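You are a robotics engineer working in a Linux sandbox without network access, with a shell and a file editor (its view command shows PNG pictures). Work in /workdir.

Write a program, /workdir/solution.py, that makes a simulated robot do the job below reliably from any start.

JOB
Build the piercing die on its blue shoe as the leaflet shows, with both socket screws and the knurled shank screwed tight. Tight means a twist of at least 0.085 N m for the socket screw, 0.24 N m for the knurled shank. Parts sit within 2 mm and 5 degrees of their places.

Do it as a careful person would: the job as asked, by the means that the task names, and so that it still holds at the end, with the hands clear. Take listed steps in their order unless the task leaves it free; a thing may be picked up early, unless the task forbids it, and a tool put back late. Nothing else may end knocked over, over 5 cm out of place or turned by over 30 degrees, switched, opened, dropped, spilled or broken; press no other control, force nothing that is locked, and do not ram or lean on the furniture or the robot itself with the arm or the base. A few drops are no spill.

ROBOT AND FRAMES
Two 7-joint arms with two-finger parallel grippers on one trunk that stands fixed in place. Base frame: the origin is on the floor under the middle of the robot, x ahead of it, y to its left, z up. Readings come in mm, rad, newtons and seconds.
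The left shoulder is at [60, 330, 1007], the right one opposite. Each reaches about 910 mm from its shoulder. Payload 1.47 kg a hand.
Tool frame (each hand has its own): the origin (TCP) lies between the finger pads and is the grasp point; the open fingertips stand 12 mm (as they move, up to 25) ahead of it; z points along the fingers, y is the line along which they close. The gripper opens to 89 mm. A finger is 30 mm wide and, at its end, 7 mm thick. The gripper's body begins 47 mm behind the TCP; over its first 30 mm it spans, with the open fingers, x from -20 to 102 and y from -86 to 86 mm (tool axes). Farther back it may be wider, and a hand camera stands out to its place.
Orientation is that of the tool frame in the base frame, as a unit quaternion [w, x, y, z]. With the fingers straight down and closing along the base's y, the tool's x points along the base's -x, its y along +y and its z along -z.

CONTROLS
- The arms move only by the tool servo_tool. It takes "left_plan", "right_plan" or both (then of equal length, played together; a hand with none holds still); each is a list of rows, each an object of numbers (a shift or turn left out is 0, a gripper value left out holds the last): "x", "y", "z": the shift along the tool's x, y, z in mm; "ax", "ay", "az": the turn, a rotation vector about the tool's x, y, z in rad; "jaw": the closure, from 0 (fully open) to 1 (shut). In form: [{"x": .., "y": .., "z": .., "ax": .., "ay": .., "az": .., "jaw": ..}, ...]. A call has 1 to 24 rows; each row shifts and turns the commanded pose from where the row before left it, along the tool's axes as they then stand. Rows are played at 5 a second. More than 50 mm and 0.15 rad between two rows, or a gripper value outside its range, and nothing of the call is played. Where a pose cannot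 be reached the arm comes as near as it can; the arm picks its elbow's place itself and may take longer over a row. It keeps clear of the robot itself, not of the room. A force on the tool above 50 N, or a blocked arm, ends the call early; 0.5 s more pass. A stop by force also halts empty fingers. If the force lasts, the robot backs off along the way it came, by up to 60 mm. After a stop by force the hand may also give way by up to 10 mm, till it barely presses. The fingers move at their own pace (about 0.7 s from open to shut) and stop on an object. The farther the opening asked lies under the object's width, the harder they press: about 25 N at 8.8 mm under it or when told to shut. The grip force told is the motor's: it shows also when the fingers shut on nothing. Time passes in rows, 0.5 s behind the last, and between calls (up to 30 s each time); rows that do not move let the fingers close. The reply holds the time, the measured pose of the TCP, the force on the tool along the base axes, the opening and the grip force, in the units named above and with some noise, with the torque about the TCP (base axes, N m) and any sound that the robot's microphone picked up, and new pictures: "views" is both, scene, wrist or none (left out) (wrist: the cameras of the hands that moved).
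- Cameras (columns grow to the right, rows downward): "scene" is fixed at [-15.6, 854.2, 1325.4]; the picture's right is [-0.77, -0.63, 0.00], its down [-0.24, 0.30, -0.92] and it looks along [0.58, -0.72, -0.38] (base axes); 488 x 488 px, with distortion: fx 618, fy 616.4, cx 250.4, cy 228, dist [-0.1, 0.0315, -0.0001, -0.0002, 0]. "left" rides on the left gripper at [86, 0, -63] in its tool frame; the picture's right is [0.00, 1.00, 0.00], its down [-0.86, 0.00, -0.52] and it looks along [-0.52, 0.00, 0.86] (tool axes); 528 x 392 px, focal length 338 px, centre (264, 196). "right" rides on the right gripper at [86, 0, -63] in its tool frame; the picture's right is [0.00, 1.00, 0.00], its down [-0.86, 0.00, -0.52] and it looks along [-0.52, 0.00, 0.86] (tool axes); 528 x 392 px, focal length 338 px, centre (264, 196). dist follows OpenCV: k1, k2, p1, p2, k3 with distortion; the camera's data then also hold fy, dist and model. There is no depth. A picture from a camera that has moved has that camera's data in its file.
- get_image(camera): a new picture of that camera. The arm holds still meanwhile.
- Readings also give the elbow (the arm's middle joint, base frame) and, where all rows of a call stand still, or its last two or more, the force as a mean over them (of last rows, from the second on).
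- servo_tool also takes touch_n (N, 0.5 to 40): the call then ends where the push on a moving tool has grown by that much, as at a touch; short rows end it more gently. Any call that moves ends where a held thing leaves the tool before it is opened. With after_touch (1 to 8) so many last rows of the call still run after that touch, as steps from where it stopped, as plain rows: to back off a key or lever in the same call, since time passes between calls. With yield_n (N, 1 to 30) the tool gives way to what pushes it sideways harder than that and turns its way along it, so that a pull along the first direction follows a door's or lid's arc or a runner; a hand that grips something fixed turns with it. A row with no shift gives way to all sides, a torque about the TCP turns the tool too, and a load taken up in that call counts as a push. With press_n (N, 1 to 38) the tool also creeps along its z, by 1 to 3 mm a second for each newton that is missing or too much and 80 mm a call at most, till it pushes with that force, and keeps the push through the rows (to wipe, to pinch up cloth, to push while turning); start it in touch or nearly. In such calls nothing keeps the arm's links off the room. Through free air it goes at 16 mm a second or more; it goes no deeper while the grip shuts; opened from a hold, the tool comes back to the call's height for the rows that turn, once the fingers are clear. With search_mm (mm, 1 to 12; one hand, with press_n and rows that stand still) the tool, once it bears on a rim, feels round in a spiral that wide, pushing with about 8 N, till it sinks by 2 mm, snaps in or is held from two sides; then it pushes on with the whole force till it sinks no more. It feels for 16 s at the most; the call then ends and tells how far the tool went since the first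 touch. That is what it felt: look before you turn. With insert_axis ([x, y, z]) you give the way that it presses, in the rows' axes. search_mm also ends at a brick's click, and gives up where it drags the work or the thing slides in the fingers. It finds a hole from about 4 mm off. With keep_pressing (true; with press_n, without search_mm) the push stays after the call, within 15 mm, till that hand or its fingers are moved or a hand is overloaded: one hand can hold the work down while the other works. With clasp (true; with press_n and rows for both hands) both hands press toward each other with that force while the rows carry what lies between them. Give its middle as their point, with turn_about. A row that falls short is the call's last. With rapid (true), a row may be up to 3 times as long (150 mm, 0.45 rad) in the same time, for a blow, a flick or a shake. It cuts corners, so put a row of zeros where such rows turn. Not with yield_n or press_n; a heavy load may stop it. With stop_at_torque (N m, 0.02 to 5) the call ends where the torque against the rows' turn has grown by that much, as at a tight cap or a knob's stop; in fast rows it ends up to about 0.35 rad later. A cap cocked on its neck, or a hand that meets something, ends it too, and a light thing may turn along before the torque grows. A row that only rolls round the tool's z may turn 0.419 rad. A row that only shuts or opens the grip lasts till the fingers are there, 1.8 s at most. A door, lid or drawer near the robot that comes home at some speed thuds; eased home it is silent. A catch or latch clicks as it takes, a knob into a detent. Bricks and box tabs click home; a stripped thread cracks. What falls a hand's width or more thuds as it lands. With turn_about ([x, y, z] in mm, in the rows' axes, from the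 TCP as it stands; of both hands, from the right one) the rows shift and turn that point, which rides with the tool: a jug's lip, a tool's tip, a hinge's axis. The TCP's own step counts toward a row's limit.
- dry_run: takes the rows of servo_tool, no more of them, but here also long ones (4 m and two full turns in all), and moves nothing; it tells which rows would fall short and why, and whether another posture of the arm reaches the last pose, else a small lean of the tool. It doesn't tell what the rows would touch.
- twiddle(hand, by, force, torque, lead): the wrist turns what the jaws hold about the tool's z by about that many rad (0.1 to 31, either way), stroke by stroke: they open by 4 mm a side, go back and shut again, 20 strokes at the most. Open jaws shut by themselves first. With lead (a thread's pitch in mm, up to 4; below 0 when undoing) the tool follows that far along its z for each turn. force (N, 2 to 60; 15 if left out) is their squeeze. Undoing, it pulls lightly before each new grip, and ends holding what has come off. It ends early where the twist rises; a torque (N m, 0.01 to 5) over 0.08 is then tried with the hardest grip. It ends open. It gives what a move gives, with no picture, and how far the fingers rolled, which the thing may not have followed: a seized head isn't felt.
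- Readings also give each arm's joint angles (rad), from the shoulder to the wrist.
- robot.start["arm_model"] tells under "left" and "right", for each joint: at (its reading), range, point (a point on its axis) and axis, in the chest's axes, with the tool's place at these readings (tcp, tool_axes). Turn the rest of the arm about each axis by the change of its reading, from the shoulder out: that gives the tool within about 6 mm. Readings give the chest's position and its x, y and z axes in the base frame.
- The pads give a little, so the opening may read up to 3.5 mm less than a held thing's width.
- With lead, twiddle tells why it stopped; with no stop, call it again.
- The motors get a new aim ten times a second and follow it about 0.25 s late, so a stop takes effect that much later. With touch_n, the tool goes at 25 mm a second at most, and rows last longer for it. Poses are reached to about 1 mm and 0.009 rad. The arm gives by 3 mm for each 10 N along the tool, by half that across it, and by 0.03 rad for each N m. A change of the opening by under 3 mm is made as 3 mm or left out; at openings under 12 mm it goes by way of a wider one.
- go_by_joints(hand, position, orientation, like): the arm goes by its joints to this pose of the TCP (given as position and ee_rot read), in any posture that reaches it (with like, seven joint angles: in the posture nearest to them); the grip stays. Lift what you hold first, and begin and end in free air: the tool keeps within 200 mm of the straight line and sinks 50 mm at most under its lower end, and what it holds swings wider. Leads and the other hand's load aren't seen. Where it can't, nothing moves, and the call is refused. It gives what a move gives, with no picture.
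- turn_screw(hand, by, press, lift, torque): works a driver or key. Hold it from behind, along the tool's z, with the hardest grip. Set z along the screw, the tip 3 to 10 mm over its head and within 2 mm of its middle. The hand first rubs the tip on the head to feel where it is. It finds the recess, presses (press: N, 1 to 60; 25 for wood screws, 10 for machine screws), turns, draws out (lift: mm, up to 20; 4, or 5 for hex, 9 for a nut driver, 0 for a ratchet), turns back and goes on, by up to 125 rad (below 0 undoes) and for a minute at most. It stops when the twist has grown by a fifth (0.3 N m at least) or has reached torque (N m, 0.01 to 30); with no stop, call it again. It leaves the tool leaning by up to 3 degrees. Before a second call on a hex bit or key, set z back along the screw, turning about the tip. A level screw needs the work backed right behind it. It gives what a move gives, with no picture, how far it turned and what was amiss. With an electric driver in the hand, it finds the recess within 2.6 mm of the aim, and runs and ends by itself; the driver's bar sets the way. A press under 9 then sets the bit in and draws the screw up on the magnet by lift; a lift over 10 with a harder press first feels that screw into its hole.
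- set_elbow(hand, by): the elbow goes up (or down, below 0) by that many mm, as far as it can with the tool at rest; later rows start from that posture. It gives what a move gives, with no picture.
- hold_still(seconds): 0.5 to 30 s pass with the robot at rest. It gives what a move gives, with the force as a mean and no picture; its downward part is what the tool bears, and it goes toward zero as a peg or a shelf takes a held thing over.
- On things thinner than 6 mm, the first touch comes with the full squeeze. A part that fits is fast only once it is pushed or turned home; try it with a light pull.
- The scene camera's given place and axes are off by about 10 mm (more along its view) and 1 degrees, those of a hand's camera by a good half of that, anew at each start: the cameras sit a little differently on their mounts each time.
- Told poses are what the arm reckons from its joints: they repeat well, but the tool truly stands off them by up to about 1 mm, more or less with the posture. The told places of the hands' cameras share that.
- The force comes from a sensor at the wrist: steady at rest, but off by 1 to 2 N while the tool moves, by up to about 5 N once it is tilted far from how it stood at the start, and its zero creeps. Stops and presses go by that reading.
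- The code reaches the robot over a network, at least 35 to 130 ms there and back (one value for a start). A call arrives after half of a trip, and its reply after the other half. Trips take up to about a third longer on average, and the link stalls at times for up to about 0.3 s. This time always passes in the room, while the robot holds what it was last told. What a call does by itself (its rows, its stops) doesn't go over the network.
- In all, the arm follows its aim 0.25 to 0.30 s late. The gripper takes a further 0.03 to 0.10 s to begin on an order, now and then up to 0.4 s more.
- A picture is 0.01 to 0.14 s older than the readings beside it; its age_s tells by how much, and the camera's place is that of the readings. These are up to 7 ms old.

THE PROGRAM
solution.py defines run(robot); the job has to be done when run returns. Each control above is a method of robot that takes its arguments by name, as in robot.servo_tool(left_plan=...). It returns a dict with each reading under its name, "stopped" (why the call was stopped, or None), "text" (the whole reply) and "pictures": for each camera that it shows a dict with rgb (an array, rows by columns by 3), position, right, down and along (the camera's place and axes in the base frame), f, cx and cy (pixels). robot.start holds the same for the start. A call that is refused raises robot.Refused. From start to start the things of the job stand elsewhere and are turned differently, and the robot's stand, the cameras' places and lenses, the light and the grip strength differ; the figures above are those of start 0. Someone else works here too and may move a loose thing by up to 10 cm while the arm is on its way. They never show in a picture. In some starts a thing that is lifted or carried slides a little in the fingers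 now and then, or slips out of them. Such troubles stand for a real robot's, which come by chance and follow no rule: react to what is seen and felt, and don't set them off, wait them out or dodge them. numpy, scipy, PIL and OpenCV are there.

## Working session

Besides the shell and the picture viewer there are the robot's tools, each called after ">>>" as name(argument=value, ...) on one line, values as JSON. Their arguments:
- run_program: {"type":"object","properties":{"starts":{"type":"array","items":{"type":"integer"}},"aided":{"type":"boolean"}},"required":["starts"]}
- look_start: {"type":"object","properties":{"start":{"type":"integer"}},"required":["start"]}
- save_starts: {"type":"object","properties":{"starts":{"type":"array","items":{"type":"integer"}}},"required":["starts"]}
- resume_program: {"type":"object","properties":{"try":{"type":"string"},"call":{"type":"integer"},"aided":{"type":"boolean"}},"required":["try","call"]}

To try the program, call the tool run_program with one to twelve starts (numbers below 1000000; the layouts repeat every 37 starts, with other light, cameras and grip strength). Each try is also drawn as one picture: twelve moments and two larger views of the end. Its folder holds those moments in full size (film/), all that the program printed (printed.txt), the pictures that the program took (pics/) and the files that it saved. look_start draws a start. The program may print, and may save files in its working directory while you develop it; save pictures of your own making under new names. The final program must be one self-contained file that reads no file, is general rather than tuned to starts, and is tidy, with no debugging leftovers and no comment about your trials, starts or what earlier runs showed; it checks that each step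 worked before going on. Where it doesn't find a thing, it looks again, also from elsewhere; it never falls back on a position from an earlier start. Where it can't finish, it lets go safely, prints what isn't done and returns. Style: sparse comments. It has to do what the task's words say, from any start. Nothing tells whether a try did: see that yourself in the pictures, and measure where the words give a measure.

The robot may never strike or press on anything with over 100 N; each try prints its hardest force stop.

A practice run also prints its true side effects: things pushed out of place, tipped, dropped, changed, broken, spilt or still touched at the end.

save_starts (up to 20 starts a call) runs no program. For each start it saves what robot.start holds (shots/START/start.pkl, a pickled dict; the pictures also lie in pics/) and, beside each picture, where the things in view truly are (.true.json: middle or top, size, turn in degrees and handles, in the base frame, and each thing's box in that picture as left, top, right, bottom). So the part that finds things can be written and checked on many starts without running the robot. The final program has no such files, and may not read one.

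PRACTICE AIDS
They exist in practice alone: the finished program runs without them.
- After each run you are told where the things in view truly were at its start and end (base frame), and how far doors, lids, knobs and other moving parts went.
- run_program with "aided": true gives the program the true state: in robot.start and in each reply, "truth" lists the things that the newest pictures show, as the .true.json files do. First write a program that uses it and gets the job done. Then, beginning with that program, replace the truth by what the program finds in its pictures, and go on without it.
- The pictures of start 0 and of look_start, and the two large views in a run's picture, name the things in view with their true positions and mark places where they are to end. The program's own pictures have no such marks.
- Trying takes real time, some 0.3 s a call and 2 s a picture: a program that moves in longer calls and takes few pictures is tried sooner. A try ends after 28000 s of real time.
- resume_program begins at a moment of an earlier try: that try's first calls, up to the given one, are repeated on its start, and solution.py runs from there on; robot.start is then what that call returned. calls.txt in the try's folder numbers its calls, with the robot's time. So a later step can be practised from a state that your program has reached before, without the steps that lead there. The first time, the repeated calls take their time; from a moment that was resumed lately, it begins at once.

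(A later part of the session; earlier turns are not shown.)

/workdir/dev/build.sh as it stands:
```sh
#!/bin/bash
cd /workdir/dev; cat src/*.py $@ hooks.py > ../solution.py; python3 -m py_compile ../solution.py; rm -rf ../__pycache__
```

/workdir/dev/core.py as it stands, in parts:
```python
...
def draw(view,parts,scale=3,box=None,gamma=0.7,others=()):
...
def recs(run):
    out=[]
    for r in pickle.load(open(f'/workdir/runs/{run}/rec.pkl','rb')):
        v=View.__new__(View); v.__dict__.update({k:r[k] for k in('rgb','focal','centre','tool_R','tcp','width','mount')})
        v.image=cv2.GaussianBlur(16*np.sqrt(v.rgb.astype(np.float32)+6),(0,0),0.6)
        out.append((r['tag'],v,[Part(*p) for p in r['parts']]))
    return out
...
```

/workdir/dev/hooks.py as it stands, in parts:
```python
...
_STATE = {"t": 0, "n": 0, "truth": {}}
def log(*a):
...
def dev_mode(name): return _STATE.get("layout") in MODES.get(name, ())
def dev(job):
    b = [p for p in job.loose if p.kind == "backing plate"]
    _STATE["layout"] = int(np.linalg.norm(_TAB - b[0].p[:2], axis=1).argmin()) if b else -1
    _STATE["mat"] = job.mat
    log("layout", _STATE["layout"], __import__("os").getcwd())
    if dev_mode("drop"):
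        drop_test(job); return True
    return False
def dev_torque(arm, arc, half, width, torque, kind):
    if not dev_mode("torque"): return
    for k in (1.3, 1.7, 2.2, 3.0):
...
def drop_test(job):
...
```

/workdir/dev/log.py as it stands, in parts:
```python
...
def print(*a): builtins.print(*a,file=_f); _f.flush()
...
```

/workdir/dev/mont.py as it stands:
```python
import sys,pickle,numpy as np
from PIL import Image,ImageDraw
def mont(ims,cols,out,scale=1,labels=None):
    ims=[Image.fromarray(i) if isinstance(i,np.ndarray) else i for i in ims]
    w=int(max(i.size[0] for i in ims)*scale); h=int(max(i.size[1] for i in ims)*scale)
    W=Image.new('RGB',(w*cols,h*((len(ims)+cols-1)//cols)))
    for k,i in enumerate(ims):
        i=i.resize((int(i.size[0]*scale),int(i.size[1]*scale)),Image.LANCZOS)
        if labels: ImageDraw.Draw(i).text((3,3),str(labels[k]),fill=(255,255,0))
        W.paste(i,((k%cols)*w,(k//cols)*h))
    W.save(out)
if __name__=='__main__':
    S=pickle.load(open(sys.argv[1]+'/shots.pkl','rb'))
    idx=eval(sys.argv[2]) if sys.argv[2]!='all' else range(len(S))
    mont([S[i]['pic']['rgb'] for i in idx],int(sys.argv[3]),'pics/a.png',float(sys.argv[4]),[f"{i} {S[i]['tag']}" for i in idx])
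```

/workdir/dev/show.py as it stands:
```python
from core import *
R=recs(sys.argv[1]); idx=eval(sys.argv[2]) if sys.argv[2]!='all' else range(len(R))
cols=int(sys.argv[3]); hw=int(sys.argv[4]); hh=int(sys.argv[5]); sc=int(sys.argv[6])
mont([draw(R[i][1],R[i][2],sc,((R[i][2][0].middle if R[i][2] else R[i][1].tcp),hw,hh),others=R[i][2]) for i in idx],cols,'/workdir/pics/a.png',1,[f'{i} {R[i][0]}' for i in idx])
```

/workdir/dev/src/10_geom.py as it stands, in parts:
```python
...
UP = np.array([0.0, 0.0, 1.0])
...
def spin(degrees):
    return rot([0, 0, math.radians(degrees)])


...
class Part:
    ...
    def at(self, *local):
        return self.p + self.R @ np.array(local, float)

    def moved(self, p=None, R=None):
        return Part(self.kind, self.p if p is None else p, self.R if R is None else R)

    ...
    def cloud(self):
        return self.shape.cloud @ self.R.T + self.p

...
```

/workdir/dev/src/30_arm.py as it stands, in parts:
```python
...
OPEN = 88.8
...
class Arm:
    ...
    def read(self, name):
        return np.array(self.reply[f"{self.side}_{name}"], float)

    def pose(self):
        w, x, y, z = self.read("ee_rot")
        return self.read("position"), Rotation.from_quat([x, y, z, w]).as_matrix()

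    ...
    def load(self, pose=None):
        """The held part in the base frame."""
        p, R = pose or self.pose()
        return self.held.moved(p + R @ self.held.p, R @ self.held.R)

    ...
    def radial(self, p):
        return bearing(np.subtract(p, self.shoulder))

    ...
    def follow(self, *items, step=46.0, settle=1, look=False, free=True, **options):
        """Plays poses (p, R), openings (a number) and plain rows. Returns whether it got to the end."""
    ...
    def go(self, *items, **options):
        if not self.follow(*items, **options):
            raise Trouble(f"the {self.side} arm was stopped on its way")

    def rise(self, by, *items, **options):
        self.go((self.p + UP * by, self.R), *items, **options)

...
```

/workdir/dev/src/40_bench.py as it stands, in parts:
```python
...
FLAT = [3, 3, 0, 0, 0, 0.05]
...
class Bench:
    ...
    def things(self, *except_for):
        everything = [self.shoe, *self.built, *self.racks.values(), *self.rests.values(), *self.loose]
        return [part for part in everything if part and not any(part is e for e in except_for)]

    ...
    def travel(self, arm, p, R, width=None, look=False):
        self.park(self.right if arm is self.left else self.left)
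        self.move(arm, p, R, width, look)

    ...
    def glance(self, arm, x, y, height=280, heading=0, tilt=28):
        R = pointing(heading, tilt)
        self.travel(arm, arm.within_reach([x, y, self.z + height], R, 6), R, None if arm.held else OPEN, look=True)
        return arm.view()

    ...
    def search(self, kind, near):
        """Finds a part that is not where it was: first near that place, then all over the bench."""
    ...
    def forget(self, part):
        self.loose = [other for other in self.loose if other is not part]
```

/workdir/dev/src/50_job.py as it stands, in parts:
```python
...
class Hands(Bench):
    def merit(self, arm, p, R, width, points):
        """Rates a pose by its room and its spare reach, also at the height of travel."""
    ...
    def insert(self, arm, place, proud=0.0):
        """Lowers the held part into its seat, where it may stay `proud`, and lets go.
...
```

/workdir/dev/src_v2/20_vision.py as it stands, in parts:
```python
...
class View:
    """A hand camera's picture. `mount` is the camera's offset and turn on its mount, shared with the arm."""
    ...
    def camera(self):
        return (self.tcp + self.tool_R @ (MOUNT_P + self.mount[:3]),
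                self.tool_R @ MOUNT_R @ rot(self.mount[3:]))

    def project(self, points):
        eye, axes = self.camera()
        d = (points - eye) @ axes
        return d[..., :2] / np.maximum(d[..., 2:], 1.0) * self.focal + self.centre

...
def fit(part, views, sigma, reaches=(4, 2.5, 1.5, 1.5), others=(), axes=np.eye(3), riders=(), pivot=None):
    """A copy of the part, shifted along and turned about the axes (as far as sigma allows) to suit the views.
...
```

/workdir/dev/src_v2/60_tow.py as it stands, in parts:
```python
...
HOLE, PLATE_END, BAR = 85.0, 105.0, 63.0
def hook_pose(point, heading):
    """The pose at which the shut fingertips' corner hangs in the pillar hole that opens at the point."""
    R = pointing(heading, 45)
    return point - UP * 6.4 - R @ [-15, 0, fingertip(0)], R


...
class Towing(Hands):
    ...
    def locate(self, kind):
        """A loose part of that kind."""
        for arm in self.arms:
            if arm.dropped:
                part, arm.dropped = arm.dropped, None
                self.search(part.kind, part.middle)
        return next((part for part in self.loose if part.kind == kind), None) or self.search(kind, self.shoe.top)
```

View /workdir/pics/a.png

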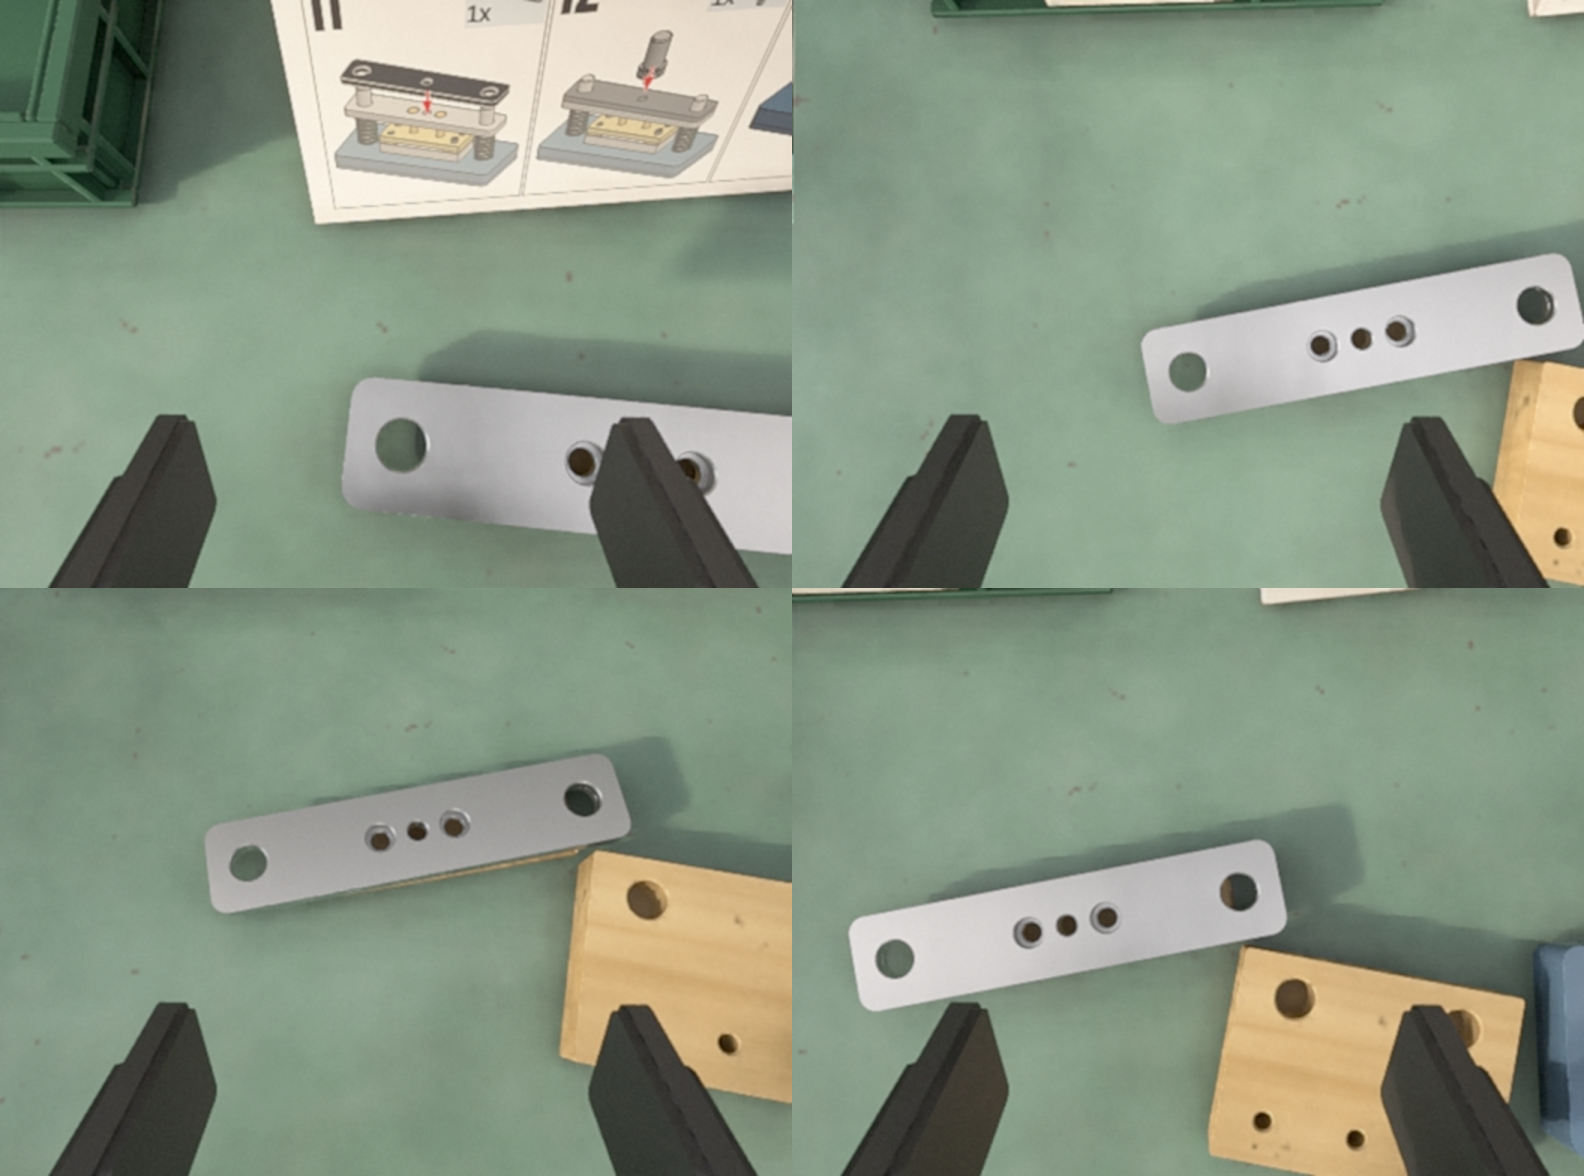

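```bash
cd /workdir; cat > /tmp/v.py <<'E'
import pickle,glob,numpy as np
for d in sorted(glob.glob('/workdir/runs/0*/rec.pkl')):
    raw=pickle.load(open(d,'rb')); seen=[]; first=None
    for r in raw:
        t=r.get('truth') or []; t=t.get('things',[]) if isinstance(t,dict) else t
        if first is None:
            b=[x['centre'][:2] for x in t if 'backing' in x['name']]
            if b: first=b[0]
        for x in t:
            if 'rest' in x['name']:
                e=(round(x['centre'][0]),round(x['centre'][1]),round(x['yaw']),tuple(x['size']))
                if e not in seen: seen.append(e)
    if seen: print(d.split('/')[-2],first,seen)
E
python3 /tmp/v.py; ls runs/012_start1/film; python3 - <<'E'
import json
d=json.load(open('/workdir/shots/0/pics/000_scene.true.json')) if __import__('os').path.exists('/workdir/shots/0/pics/000_scene.true.json') else None
print(str(d)[:600])
E
```

```text
010_start5 [817.0, -126.0] [(817, -126, -97, (136.0, 40.0, 13.0))]
012_start5 [817.0, -126.0] [(817, -126, -97, (136.0, 40.0, 13.0))]
00_0s.png
01_43s.png
02_82s.png
03_128s.png
04_159s.png
05_229s.png
06_287s.png
07_399s.png
08_500s.png
09_692s.png
10_809s.png
11_901s.png
{'time_s': 0.0, 'things': [{'name': 'die block', 'centre': [599.0, 185.0, 747.0], 'size': [116.0, 48.0, 15.0], 'yaw': -87.0, 'tilt': 0, 'foot_top_z': [740.0, 755.0], 'box': [176, 312, 240, 358]}, {'name': 'stripper bridge', 'centre': [587.0, -290.0, 746.0], 'size': [116.0, 48.0, 12.0], 'yaw': -79.0, 'tilt': 0, 'foot_top_z': [740.0, 752.0], 'box': [335, 231, 371, 259]}, {'name': 'punch plate', 'centre': [878.0, 71.0, 758.0], 'size': [210.0, 46.0, 10.0], 'yaw': -90.0, 'tilt': 0, 'foot_top_z': [753.0, 763.0], 'box': [100, 240, 187, 285]}, {'name': 'backing plate', 'centre': [829.0, -161.0, 757.0]
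```

```bash
cd /workdir; cat > /tmp/v.py <<'E'
import sys; sys.path.insert(0,'/workdir/dev')
from core import *
ims=[]
for run,c in (('012_start1',[879,-156,746]),('012_start0',[831,-178,746]),('012_start5',[817,-126,746]),('012_start4',[884,-129,746])):
    R=recs(run); cand=[]
    for i,(tag,v,parts) in enumerate(R):
        px=v.project(np.array(c,float)); d=np.linalg.norm(v.camera()[0]-c)
        if i>7 and 60<px[0]<470 and 30<px[1]<260: cand.append((d,i))
    for d,i in sorted(cand)[:2]:
        print(run,i,d); ims.append(draw(R[i][1],[],3,(np.array(c,float),110,60)))
mont(ims,2,'/workdir/pics/a.png',1)
E
python3 /tmp/v.py
```

```text
012_start1 53 268.2264365704973
012_start1 51 319.24161085061525
012_start0 15 212.63963829526259
012_start0 13 213.12617901449846
012_start5 13 199.99884775206604
012_start5 14 199.99884775206604
```

View /workdir/pics/a.png

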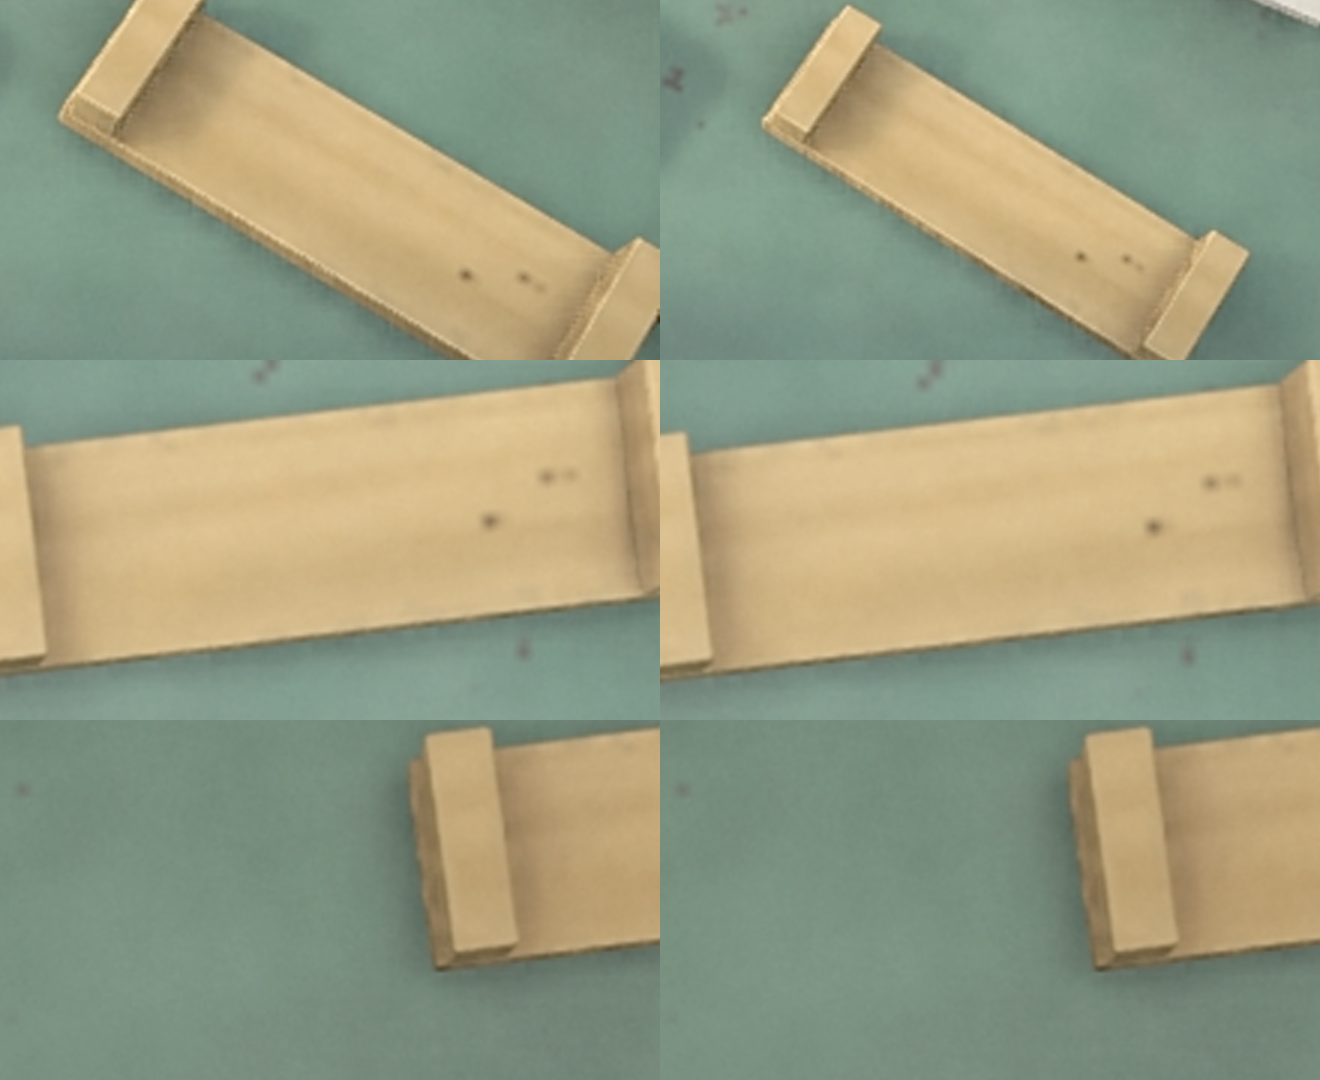

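```bash
cd /workdir; cat > dev/modes.py <<'E'

MODES = {}
SEED = 0
RESUME = None
def experiment(job):
    lay = _STATE["layout"]
    plate = job.locate("punch plate"); arm = job.left
    outward = plate if plate.R[1, 0] > 0 else plate.moved(R=plate.R @ spin(180))
    job.glance(job.right, plate.p[0] - 150, plate.p[1] - 150, 120, 25, 62); job.right.parked = True
    points = job.cloud(plate); hole = outward.at(HOLE, 0, 10); d = outward.R[:, 0]
    m, aside = max((min(job.merit(arm, *hook_pose(hole + d * s, arm.radial(hole) + a), 0, points) for s in (0, 25, 50, 90)), a) for a in range(-60, 61, 6))
    p, R = hook_pose(hole, arm.radial(hole) + aside)
    log("merit", m, aside)
    job.travel(arm, p + UP * 55, R, OPEN, look=True)
    view, seen = arm.view(), outward
    for reaches in ((9, 6, 4), (3, 2, 1.5, 1.5)):
        seen = fit(seen, [view], FLAT, reaches, job.things(plate))
    shift = seen.at(HOLE, 0, 0) - outward.at(HOLE, 0, 0)
    arm.go(0, {}, {}, (p + shift + UP * 13, R), step=20)
    arm.follow((p + shift - UP * 5, R), step=3, touch_n=4, free=False)
    log("hooked", arm.pose()[0] - p - shift, arm.read("ft_force"))
    def look(tag):
        r = job.robot.get_image(camera="right"); pic = r["pictures"]["right"]
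        t = _STATE["truth"]; t = t.get("things", []) if isinstance(t, dict) else t
        log(tag, arm.read("ft_force"), [(x["name"], x["centre"], x["yaw"], x["tilt"]) for x in t if "rest" in x["name"] or "punch plate" in x["name"]], View(pic, job.right.read("position"), 88.8, job.right.mount), seen)
    look("start")
    def mv(by, tag, dz=0, **o):
        arm.follow((arm.p + d * by + UP * dz, R), free=False, **o); look(tag)
    slow = dict(touch_n=20)
    if lay == 0:
        for k in (8, 8, 8, 10, 14): mv(k, "slow", **slow)
        mv(-48, "slowback", **slow); mv(45, "fast"); mv(-45, "fastback")
    elif lay == 1:
        mv(45, "fast"); mv(-45, "fastback"); mv(45, "rapid", rapid=True); mv(-45, "fastback"); mv(45, "mid", step=15)
    elif lay == 2:
        mv(0, "raise", 2.0); mv(45, "slowraised", **slow); mv(-45, "slowback", **slow); mv(45, "mid", step=15); mv(-45, "midback", step=15); mv(45, "fast")
    else:
        mv(8, "slow", **slow); mv(0, "press", -6); mv(20, "slowpressed", -2, **slow); mv(20, "slowpressed", -2, **slow); mv(40, "fastpressed", -2)
    arm.rise(30, step=8)
    job.forget(plate); job.search("punch plate", plate.middle + d * 50)
E
python3 - <<'E'
import re
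s=open('/workdir/dev/hooks.py').read()
s=s.replace('''    if dev_mode("drop"):
        drop_test(job); return True
''','''    if dev_mode("drop"):
        drop_test(job); return True
    if "experiment" in globals() and not dev_mode("full"):
        experiment(job); return True
''')
open('/workdir/dev/hooks.py','w').write(s)
E
dev/build.sh modes.py
```

```text
(no output)
```

>>> run_program(starts=[0,1,2,3], aided=true)

```text
start 0: the program ran to its end; ended at 114 s after 45 calls; force stops 0; side effects: none; picture: runs/013_start0/film.png
truly, at the start (base frame, mm): die block middle [599.0, 185.0, 747.0], turned -87.0 degrees; stripper bridge middle [587.0, -290.0, 746.0], turned -79.0 degrees; punch plate middle [878.0, 71.0, 758.0], turned -90.0 degrees; backing plate middle [829.0, -161.0, 757.0], turned -83.0 degrees; guide pillar middle [751.0, 244.0, 796.0], turned -82.0 degrees; die spring middle [524.0, -46.0, 765.0], turned -101.0 degrees; steel dowel middle [691.0, 241.0, 768.0], turned -82.0 degrees; die bush middle [693.0, 96.0, 747.0], turned -115.0 degrees; piercing punch middle [689.0, -233.0, 765.0], turned -91.0 degrees; guide pillar middle [762.0, 164.0, 796.0], turned -82.0 degrees; die spring middle [631.0, -176.0, 765.0], turned -86.0 degrees; steel dowel middle [697.0, 196.0, 768.0], turned -82.0 degrees; die bush middle [598.0, -32.0, 747.0], turned -113.0 degrees; piercing punch middle [688.0, -278.0, 765.0], turned -91.0 degrees; socket screw middle [688.0, -323.0, 765.0], turned -91.0 degrees; socket screw middle [748.0, -323.0, 765.0], turned -91.0 degrees
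truly, at the end (base frame, mm): die block middle [599.0, 185.0, 747.0], turned -87.0 degrees; stripper bridge middle [587.0, -290.0, 746.0], turned -79.0 degrees; punch plate middle [878.0, 75.0, 758.0], turned -89.0 degrees; backing plate middle [829.0, -161.0, 757.0], turned -83.0 degrees; guide pillar middle [751.0, 244.0, 796.0], turned -82.0 degrees; die spring middle [524.0, -46.0, 765.0], turned -101.0 degrees; steel dowel middle [691.0, 241.0, 768.0], turned -82.0 degrees; die bush middle [693.0, 96.0, 747.0], turned -115.0 degrees; piercing punch middle [689.0, -233.0, 765.0], turned -91.0 degrees; guide pillar middle [762.0, 164.0, 796.0], turned -82.0 degrees; die spring middle [631.0, -176.0, 765.0], turned -86.0 degrees; steel dowel middle [697.0, 196.0, 768.0], turned -82.0 degrees; die bush middle [598.0, -32.0, 747.0], turned -113.0 degrees; piercing punch middle [688.0, -278.0, 765.0], turned -91.0 degrees; socket screw middle [688.0, -323.0, 765.0], turned -91.0 degrees; knurled shank middle [703.0, 152.0, 780.0], turned -82.0 degrees

start 1: the program ran to its end; ended at 105 s after 41 calls; force stops 0; side effects: none; picture: runs/013_start1/film.png
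truly, at the start (base frame, mm): die block middle [560.0, 190.0, 747.0], turned -107.0 degrees; stripper bridge middle [567.0, -252.0, 746.0], turned -69.0 degrees; punch plate middle [842.0, 78.0, 758.0], turned -95.0 degrees; backing plate middle [879.0, -156.0, 757.0], turned -94.0 degrees; guide pillar middle [738.0, 193.0, 796.0], turned -102.0 degrees; die spring middle [551.0, -53.0, 765.0], turned -90.0 degrees; steel dowel middle [680.0, 211.0, 768.0], turned -102.0 degrees; die bush middle [612.0, 5.0, 747.0], turned -105.0 degrees; piercing punch middle [682.0, -242.0, 765.0], turned -75.0 degrees; guide pillar middle [721.0, 115.0, 796.0], turned -102.0 degrees; die spring middle [599.0, -132.0, 765.0], turned -107.0 degrees; steel dowel middle [671.0, 167.0, 768.0], turned -102.0 degrees; die bush middle [628.0, -39.0, 747.0], turned -82.0 degrees; piercing punch middle [693.0, -285.0, 765.0], turned -75.0 degrees; socket screw middle [705.0, -329.0, 765.0], turned -75.0 degrees; socket screw middle [763.0, -314.0, 765.0], turned -75.0 degrees
truly, at the end (base frame, mm): die block middle [560.0, 190.0, 747.0], turned -107.0 degrees; stripper bridge middle [567.0, -252.0, 746.0], turned -69.0 degrees; punch plate middle [845.0, 123.0, 758.0], turned -95.0 degrees; backing plate middle [879.0, -156.0, 757.0], turned -94.0 degrees; guide pillar middle [738.0, 193.0, 796.0], turned -102.0 degrees; die spring middle [551.0, -53.0, 765.0], turned -90.0 degrees; steel dowel middle [680.0, 211.0, 768.0], turned -102.0 degrees; die bush middle [612.0, 5.0, 747.0], turned -105.0 degrees; piercing punch middle [682.0, -242.0, 765.0], turned -75.0 degrees; guide pillar middle [721.0, 115.0, 796.0], turned -102.0 degrees; die spring middle [599.0, -132.0, 765.0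], turned -107.0 degrees; steel dowel middle [671.0, 167.0, 768.0], turned -102.0 degrees; die bush middle [628.0, -39.0, 747.0], turned -82.0 degrees; piercing punch middle [693.0, -285.0, 765.0], turned -75.0 degrees; knurled shank middle [661.0, 123.0, 780.0], turned -102.0 degrees; die shoe middle [710.0, -50.0, 751.0], turned -90.0 degrees

start 2: the program ran to its end; ended at 107 s after 41 calls; force stops 0; side effects: none; picture: runs/013_start2/film.png
truly, at the start (base frame, mm): die block middle [588.0, 187.0, 747.0], turned -80.0 degrees; stripper bridge middle [598.0, -313.0, 746.0], turned -93.0 degrees; punch plate middle [874.0, 59.0, 758.0], turned -91.0 degrees; backing plate middle [836.0, -220.0, 757.0], turned -79.0 degrees; guide pillar middle [750.0, 236.0, 796.0], turned -92.0 degrees; die spring middle [615.0, 43.0, 765.0], turned -57.0 degrees; steel dowel middle [690.0, 243.0, 768.0], turned -92.0 degrees; die bush middle [620.0, -31.0, 747.0], turned -60.0 degrees; piercing punch middle [666.0, -261.0, 765.0], turned -92.0 degrees; guide pillar middle [748.0, 156.0, 796.0], turned -92.0 degrees; die spring middle [549.0, -149.0, 765.0], turned -61.0 degrees; steel dowel middle [689.0, 198.0, 768.0], turned -92.0 degrees; die bush middle [657.0, -192.0, 747.0], turned -101.0 degrees; piercing punch middle [665.0, -306.0, 765.0], turned -92.0 degrees; socket screw middle [663.0, -351.0, 765.0], turned -92.0 degrees; socket screw middle [723.0, -353.0, 765.0], turned -92.0 degrees
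truly, at the end (base frame, mm): die block middle [588.0, 187.0, 747.0], turned -80.0 degrees; stripper bridge middle [598.0, -313.0, 746.0], turned -93.0 degrees; punch plate middle [873.0, 106.0, 758.0], turned -91.0 degrees; backing plate middle [836.0, -220.0, 757.0], turned -79.0 degrees; guide pillar middle [750.0, 236.0, 796.0], turned -92.0 degrees; die spring middle [615.0, 43.0, 765.0], turned -57.0 degrees; steel dowel middle [690.0, 243.0, 768.0], turned -92.0 degrees; die bush middle [620.0, -31.0, 747.0], turned -60.0 degrees; piercing punch middle [666.0, -261.0, 765.0], turned -92.0 degrees; guide pillar middle [748.0, 156.0, 796.0], turned -92.0 degrees; die spring middle [549.0, -149.0, 765.0], turned -61.0 degrees; steel dowel middle [689.0, 198.0, 768.0], turned -92.0 degrees; die bush middle [657.0, -192.0, 747.0], turned -101.0 degrees; piercing punch middle [665.0, -306.0, 765.0], turned -92.0 degrees; knurled shank middle [687.0, 153.0, 780.0], turned -92.0 degrees; die shoe middle [710.0, -50.0, 751.0], turned -90.0 degrees

start 3: the program ran to its end; ended at 113 s after 41 calls; force stops 0; side effects: none; picture: runs/013_start3/film.png
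truly, at the start (base frame, mm): die block middle [553.0, 158.0, 747.0], turned -75.0 degrees; stripper bridge middle [565.0, -271.0, 746.0], turned -100.0 degrees; punch plate middle [821.0, 77.0, 758.0], turned -93.0 degrees; backing plate middle [858.0, -197.0, 757.0], turned -92.0 degrees; guide pillar middle [718.0, 251.0, 796.0], turned -78.0 degrees; die spring middle [626.0, 38.0, 765.0], turned -80.0 degrees; steel dowel middle [658.0, 244.0, 768.0], turned -78.0 degrees; die bush middle [625.0, -25.0, 747.0], turned -60.0 degrees; piercing punch middle [670.0, -264.0, 765.0], turned -96.0 degrees; guide pillar middle [734.0, 172.0, 796.0], turned -78.0 degrees; die spring middle [530.0, -64.0, 765.0], turned -83.0 degrees; steel dowel middle [667.0, 199.0, 768.0], turned -78.0 degrees; die bush middle [579.0, -130.0, 747.0], turned -80.0 degrees; piercing punch middle [665.0, -309.0, 765.0], turned -96.0 degrees; socket screw middle [660.0, -354.0, 765.0], turned -96.0 degrees; socket screw middle [719.0, -360.0, 765.0], turned -96.0 degrees
truly, at the end (base frame, mm): die block middle [553.0, 158.0, 747.0], turned -75.0 degrees; stripper bridge middle [565.0, -271.0, 746.0], turned -100.0 degrees; punch plate middle [833.0, 163.0, 757.0], turned -89.0 degrees; backing plate middle [858.0, -197.0, 757.0], turned -92.0 degrees; guide pillar middle [718.0, 251.0, 796.0], turned -78.0 degrees; die spring middle [626.0, 38.0, 765.0], turned -80.0 degrees; steel dowel middle [658.0, 244.0, 768.0], turned -78.0 degrees; die bush middle [625.0, -25.0, 747.0], turned -60.0 degrees; piercing punch middle [670.0, -264.0, 765.0], turned -96.0 degrees; guide pillar middle [734.0, 172.0, 796.0], turned -78.0 degrees; die spring middle [530.0, -64.0, 765.0], turned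 -83.0 degrees; steel dowel middle [667.0, 199.0, 768.0], turned -78.0 degrees; die bush middle [579.0, -130.0, 747.0], turned -80.0 degrees; piercing punch middle [665.0, -309.0, 765.0], turned -96.0 degrees; socket screw middle [660.0, -354.0, 765.0], turned -96.0 degrees; knurled shank middle [677.0, 155.0, 780.0], turned -78.0 degrees
```

```bash
cd /workdir/runs; for s in 0 1 2 3; do echo == $s; grep -v "guess\|spot\|calibr\|socket" 013_start$s/log.txt | cut -c1-200; done
```

```text
== 0
  18    55 layout 0 /workdir/runs/013_start0 
  20    77 merit 2.42 -36 
  23    85 hooked [ 0.22 -0.47 -1.82] [-1.7 -0.6  0.1] 
  24    85 start [-1.7 -0.6  0.1] [('punch plate', [878.0, 71.0, 758.0], -90.0, 0)] #0
  26    87 slow [-1.5 -2.3  1.5] [('punch plate', [878.0, 76.0, 757.0], -90.0, 0)] #1
  28    88 slow [-0.9 -1.   2.7] [('punch plate', [879.0, 86.0, 757.0], -90.0, 0)] #2
  30    89 slow [-1.4 -2.7  2.3] [('punch plate', [879.0, 91.0, 757.0], -90.0, 0)] #3
  32    91 slow [-1.4 -2.6  2.2] [('punch plate', [879.0, 101.0, 757.0], -89.0, 0)] #4
  34    92 slow [-1.2  0.2  1. ] [('punch plate', [879.0, 119.0, 757.0], -89.0, 0)] #5
  36    95 slowback [-1.6  3.6  1.3] [('punch plate', [879.0, 76.0, 757.0], -89.0, 0)] #6
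  38    97 fast [-1.6 -1.5  0.3] [('punch plate', [879.0, 116.0, 757.0], -89.0, 0)] #7
  40    98 fastback [-1.4  0.7  0.1] [('punch plate', [878.0, 75.0, 757.0], -89.0, 0)] #8
  44   108 found punch plate [878.14  75.07 757.98] [-0.01  0.    1.  ] -89.1 T[[878,75,758,-89,0]] 
  45   114 end real 284.17 cpu 25.53 
== 1
  18    52 layout 1 /workdir/runs/013_start1 
  20    74 merit 10.59 -42 
  23    83 hooked [-0.27 -1.14 -2.71] [1.2 1.  0.4] 
  24    83 start [1.2 1.  0.4] [('punch plate', [842.0, 78.0, 757.0], -95.0, 0)] #0
  26    84 fast [2.1 1.1 0.5] [('punch plate', [847.0, 124.0, 757.0], -95.0, 0)] #1
  28    86 fastback [0.1 1.8 1. ] [('punch plate', [842.0, 79.0, 757.0], -95.0, 0)] #2
  30    86 rapid [1.9 2.5 0.8] [('punch plate', [847.0, 126.0, 757.0], -95.0, 0)] #3
  32    88 fastback [-0.5  2.2  1.6] [('punch plate', [842.0, 80.0, 757.0], -95.0, 0)] #4
  34    89 mid [ 0.6 -1.1  1.4] [('punch plate', [845.0, 121.0, 757.0], -95.0, 0)] #5
  38    98 found punch plate [844.4  123.84 756.32] [-0.01 -0.    1.  ] -94.5 T[[845,123,758,-95,0]] 
  39   102 untwist left [ 0.75  0.78 -0.56  1.35  0.53  0.56 -0.18] -> [-0.17 -0.13 -0.01  2.22  0.06  0.79 -0.22] 
  41   105 end real 261.33 cpu 26.78 
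== 2
  18    51 layout 2 /workdir/runs/013_start2 
  20    74 merit 3.61 -36 
  23    82 hooked [ 0.4  -0.97 -2.17] [ 0.7 -0.7  5.4] 
  24    82 start [ 0.7 -0.7  5.4] [('punch plate', [874.0, 59.0, 757.0], -91.0, 0), ('plate rest', [874.0, 59.0, 746.0], -91.0, 0)] #0
  26    83 raise [ 1.8 -1.9  4.6] [('punch plate', [874.0, 59.0, 757.0], -91.0, 0), ('plate rest', [874.0, 59.0, 746.0], -91.0, 0)] #1
  28    86 slowraised [ 1.8 -2.7  4.3] [('punch plate', [874.0, 104.0, 757.0], -91.0, 0), ('plate rest', [874.0, 101.0, 746.0], -91.0, 0)] #2
  30    88 slowback [1.4 3.6 4.7] [('punch plate', [873.0, 63.0, 758.0], -92.0, 0), ('plate rest', [874.0, 92.0, 746.0], -91.0, 0)] #3
  32    90 mid [ 1.7 -1.9  4.9] [('punch plate', [874.0, 103.0, 757.0], -91.0, 0), ('plate rest', [875.0, 124.0, 746.0], -91.0, 0)] #4
  34    92 midback [2.2 2.7 4.7] [('punch plate', [873.0, 63.0, 758.0], -91.0, 0), ('plate rest', [875.0, 92.0, 746.0], -91.0, 0)] #5
  36    92 fast [3.  1.  4.7] [('punch plate', [874.0, 106.0, 757.0], -91.0, 0), ('plate rest', [877.0, 126.0, 746.0], -92.0, 0)] #6
  40   101 found punch plate [873.55 105.19 757.95] [-0.01  0.    1.  ] -91.4 T[[873,106,758,-91,0]] 
  41   107 end real 268.8 cpu 26.36 
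== 3
  18    54 layout 3 /workdir/runs/013_start3 
  20    77 merit 7.26 -54 
  23    88 hooked [ 0.18 -0.19 -2.67] [-1.2  1.3  0.4] 
  24    88 start [-1.2  1.3  0.4] [('punch plate', [821.0, 77.0, 757.0], -93.0, 0)] #0
  26    90 slow [-1.2 -1.7  0.7] [('punch plate', [822.0, 82.0, 757.0], -93.0, 0)] #1
  28    91 press [-3.  -0.9  6.7] [('punch plate', [822.0, 83.0, 757.0], -93.0, 0)] #2
  30    93 slowpressed [-1.4 -3.   8.1] [('punch plate', [825.0, 101.0, 757.0], -93.0, 0)] #3
  32    94 slowpressed [-0.3  3.4  8.8] [('punch plate', [829.0, 129.0, 758.0], -92.0, 1)] #4
  34    96 fastpressed [-0.3  0.7  2.7] [('punch plate', [833.0, 164.0, 759.0], -90.0, 8)] #5
  37   103 untwist left [ 0.48  0.67 -0.41  1.46  0.56  0.53 -0.46] -> [ 0.26  0.36  0.    2.06 -0.   -0.06  0.  ] 
  40   108 found punch plate [832.95 163.3  757.99] [-0.01 -0.07  1.  ] -88.7 T[[833,163,757,-89,4]] 
  41   113 end real 269.96 cpu 26.98 
```

```bash
cd /workdir; cat > /tmp/v.py <<'E'
import sys; sys.path.insert(0,'/workdir/dev')
from core import *
ims=[];lab=[]
for s,n in ((0,9),(1,6),(3,6)):
    R=recs(f'013_start{s}')
    for i in range(n):
        tag,v,parts=R[i]; c=parts[0].p+[-20,10,-5]
        ims.append(draw(v,[],1,(c,170,70))); lab.append(f'{s} {tag[:12]}')
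mont(ims,3,'/workdir/pics/a.png',1.4,lab)
E
cat dev/mont.py; python3 /tmp/v.py
```

```text
import sys,pickle,numpy as np
from PIL import Image,ImageDraw
def mont(ims,cols,out,scale=1,labels=None):
    ims=[Image.fromarray(i) if isinstance(i,np.ndarray) else i for i in ims]
    w=int(max(i.size[0] for i in ims)*scale); h=int(max(i.size[1] for i in ims)*scale)
    W=Image.new('RGB',(w*cols,h*((len(ims)+cols-1)//cols)))
    for k,i in enumerate(ims):
        i=i.resize((int(i.size[0]*scale),int(i.size[1]*scale)),Image.LANCZOS)
        if labels: ImageDraw.Draw(i).text((3,3),str(labels[k]),fill=(255,255,0))
        W.paste(i,((k%cols)*w,(k//cols)*h))
    W.save(out)
if __name__=='__main__':
    S=pickle.load(open(sys.argv[1]+'/shots.pkl','rb'))
    idx=eval(sys.argv[2]) if sys.argv[2]!='all' else range(len(S))
    mont([S[i]['pic']['rgb'] for i in idx],int(sys.argv[3]),'pics/a.png',float(sys.argv[4]),[f"{i} {S[i]['tag']}" for i in idx])
```

View /workdir/pics/a.png

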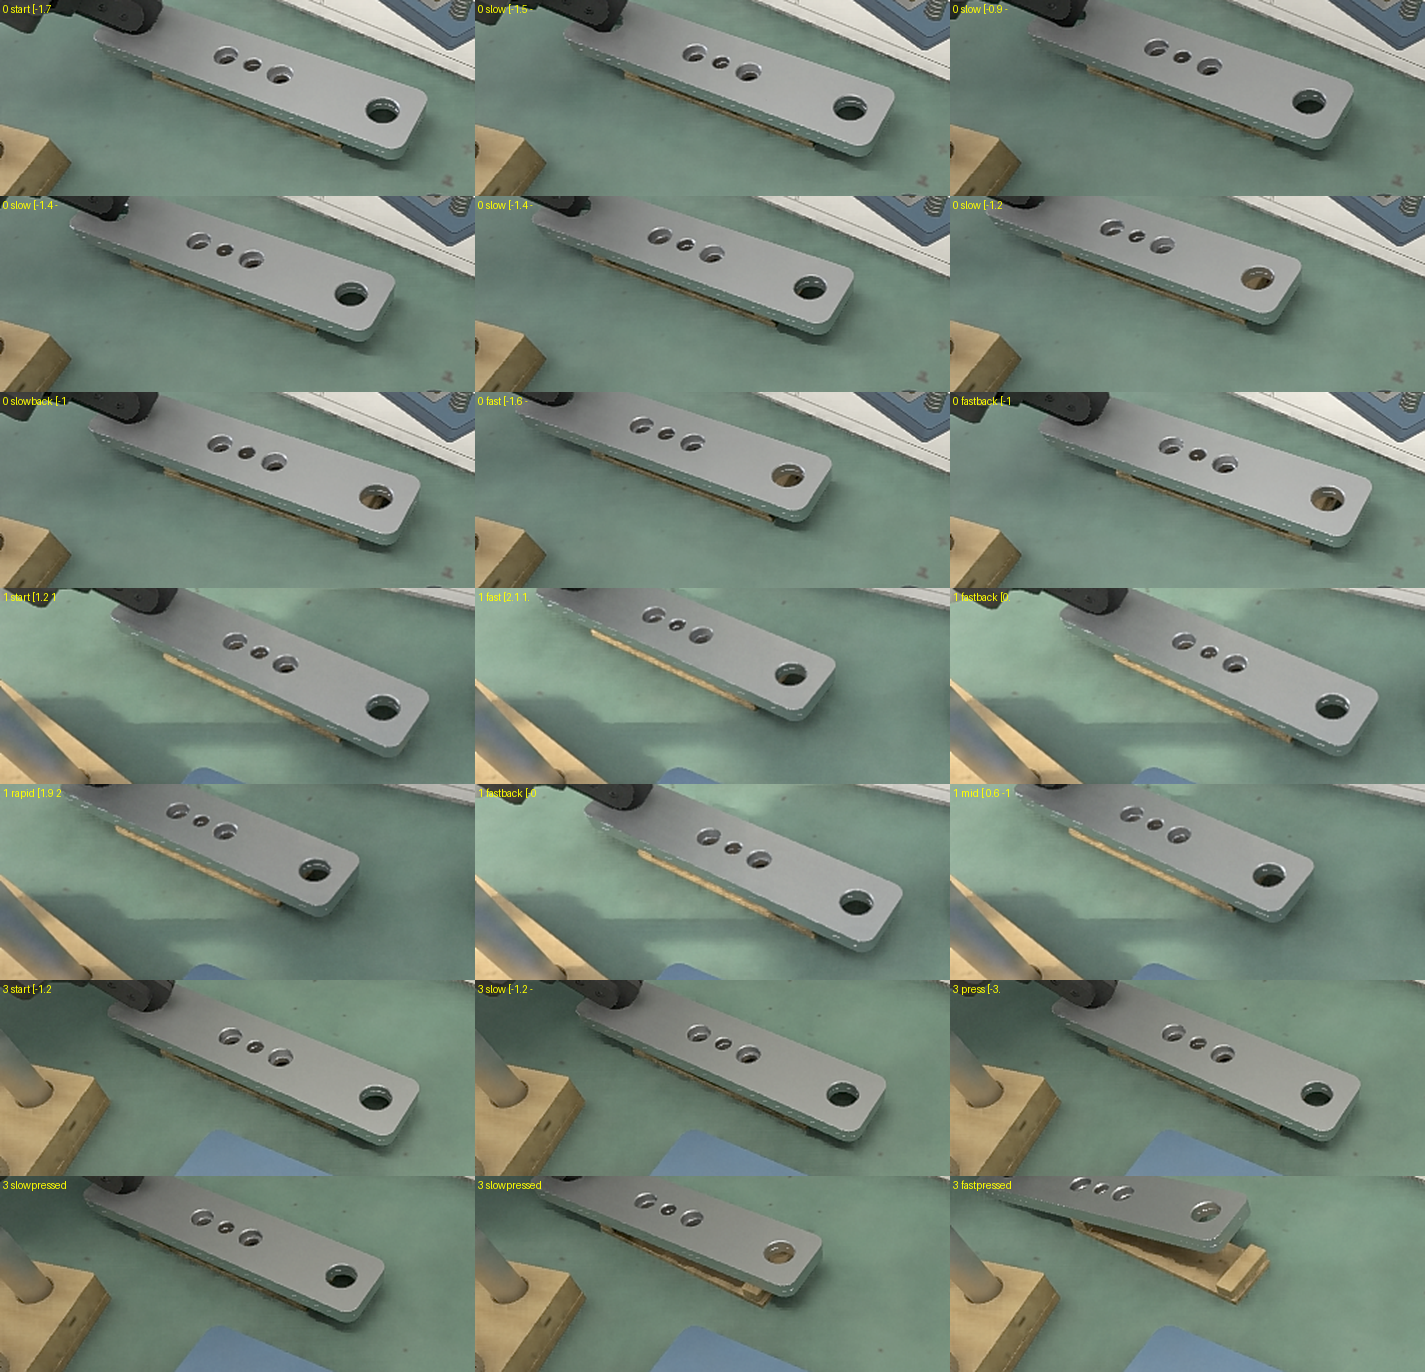

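```bash
cd /workdir/dev; python3 show.py 012_start1 "[67,69,71,72,74,76,77,80]" 2 200 110 2; python3 -c "
from PIL import Image; print(Image.open('/workdir/pics/a.png').size)"
```

```text
(1600, 1760)
```

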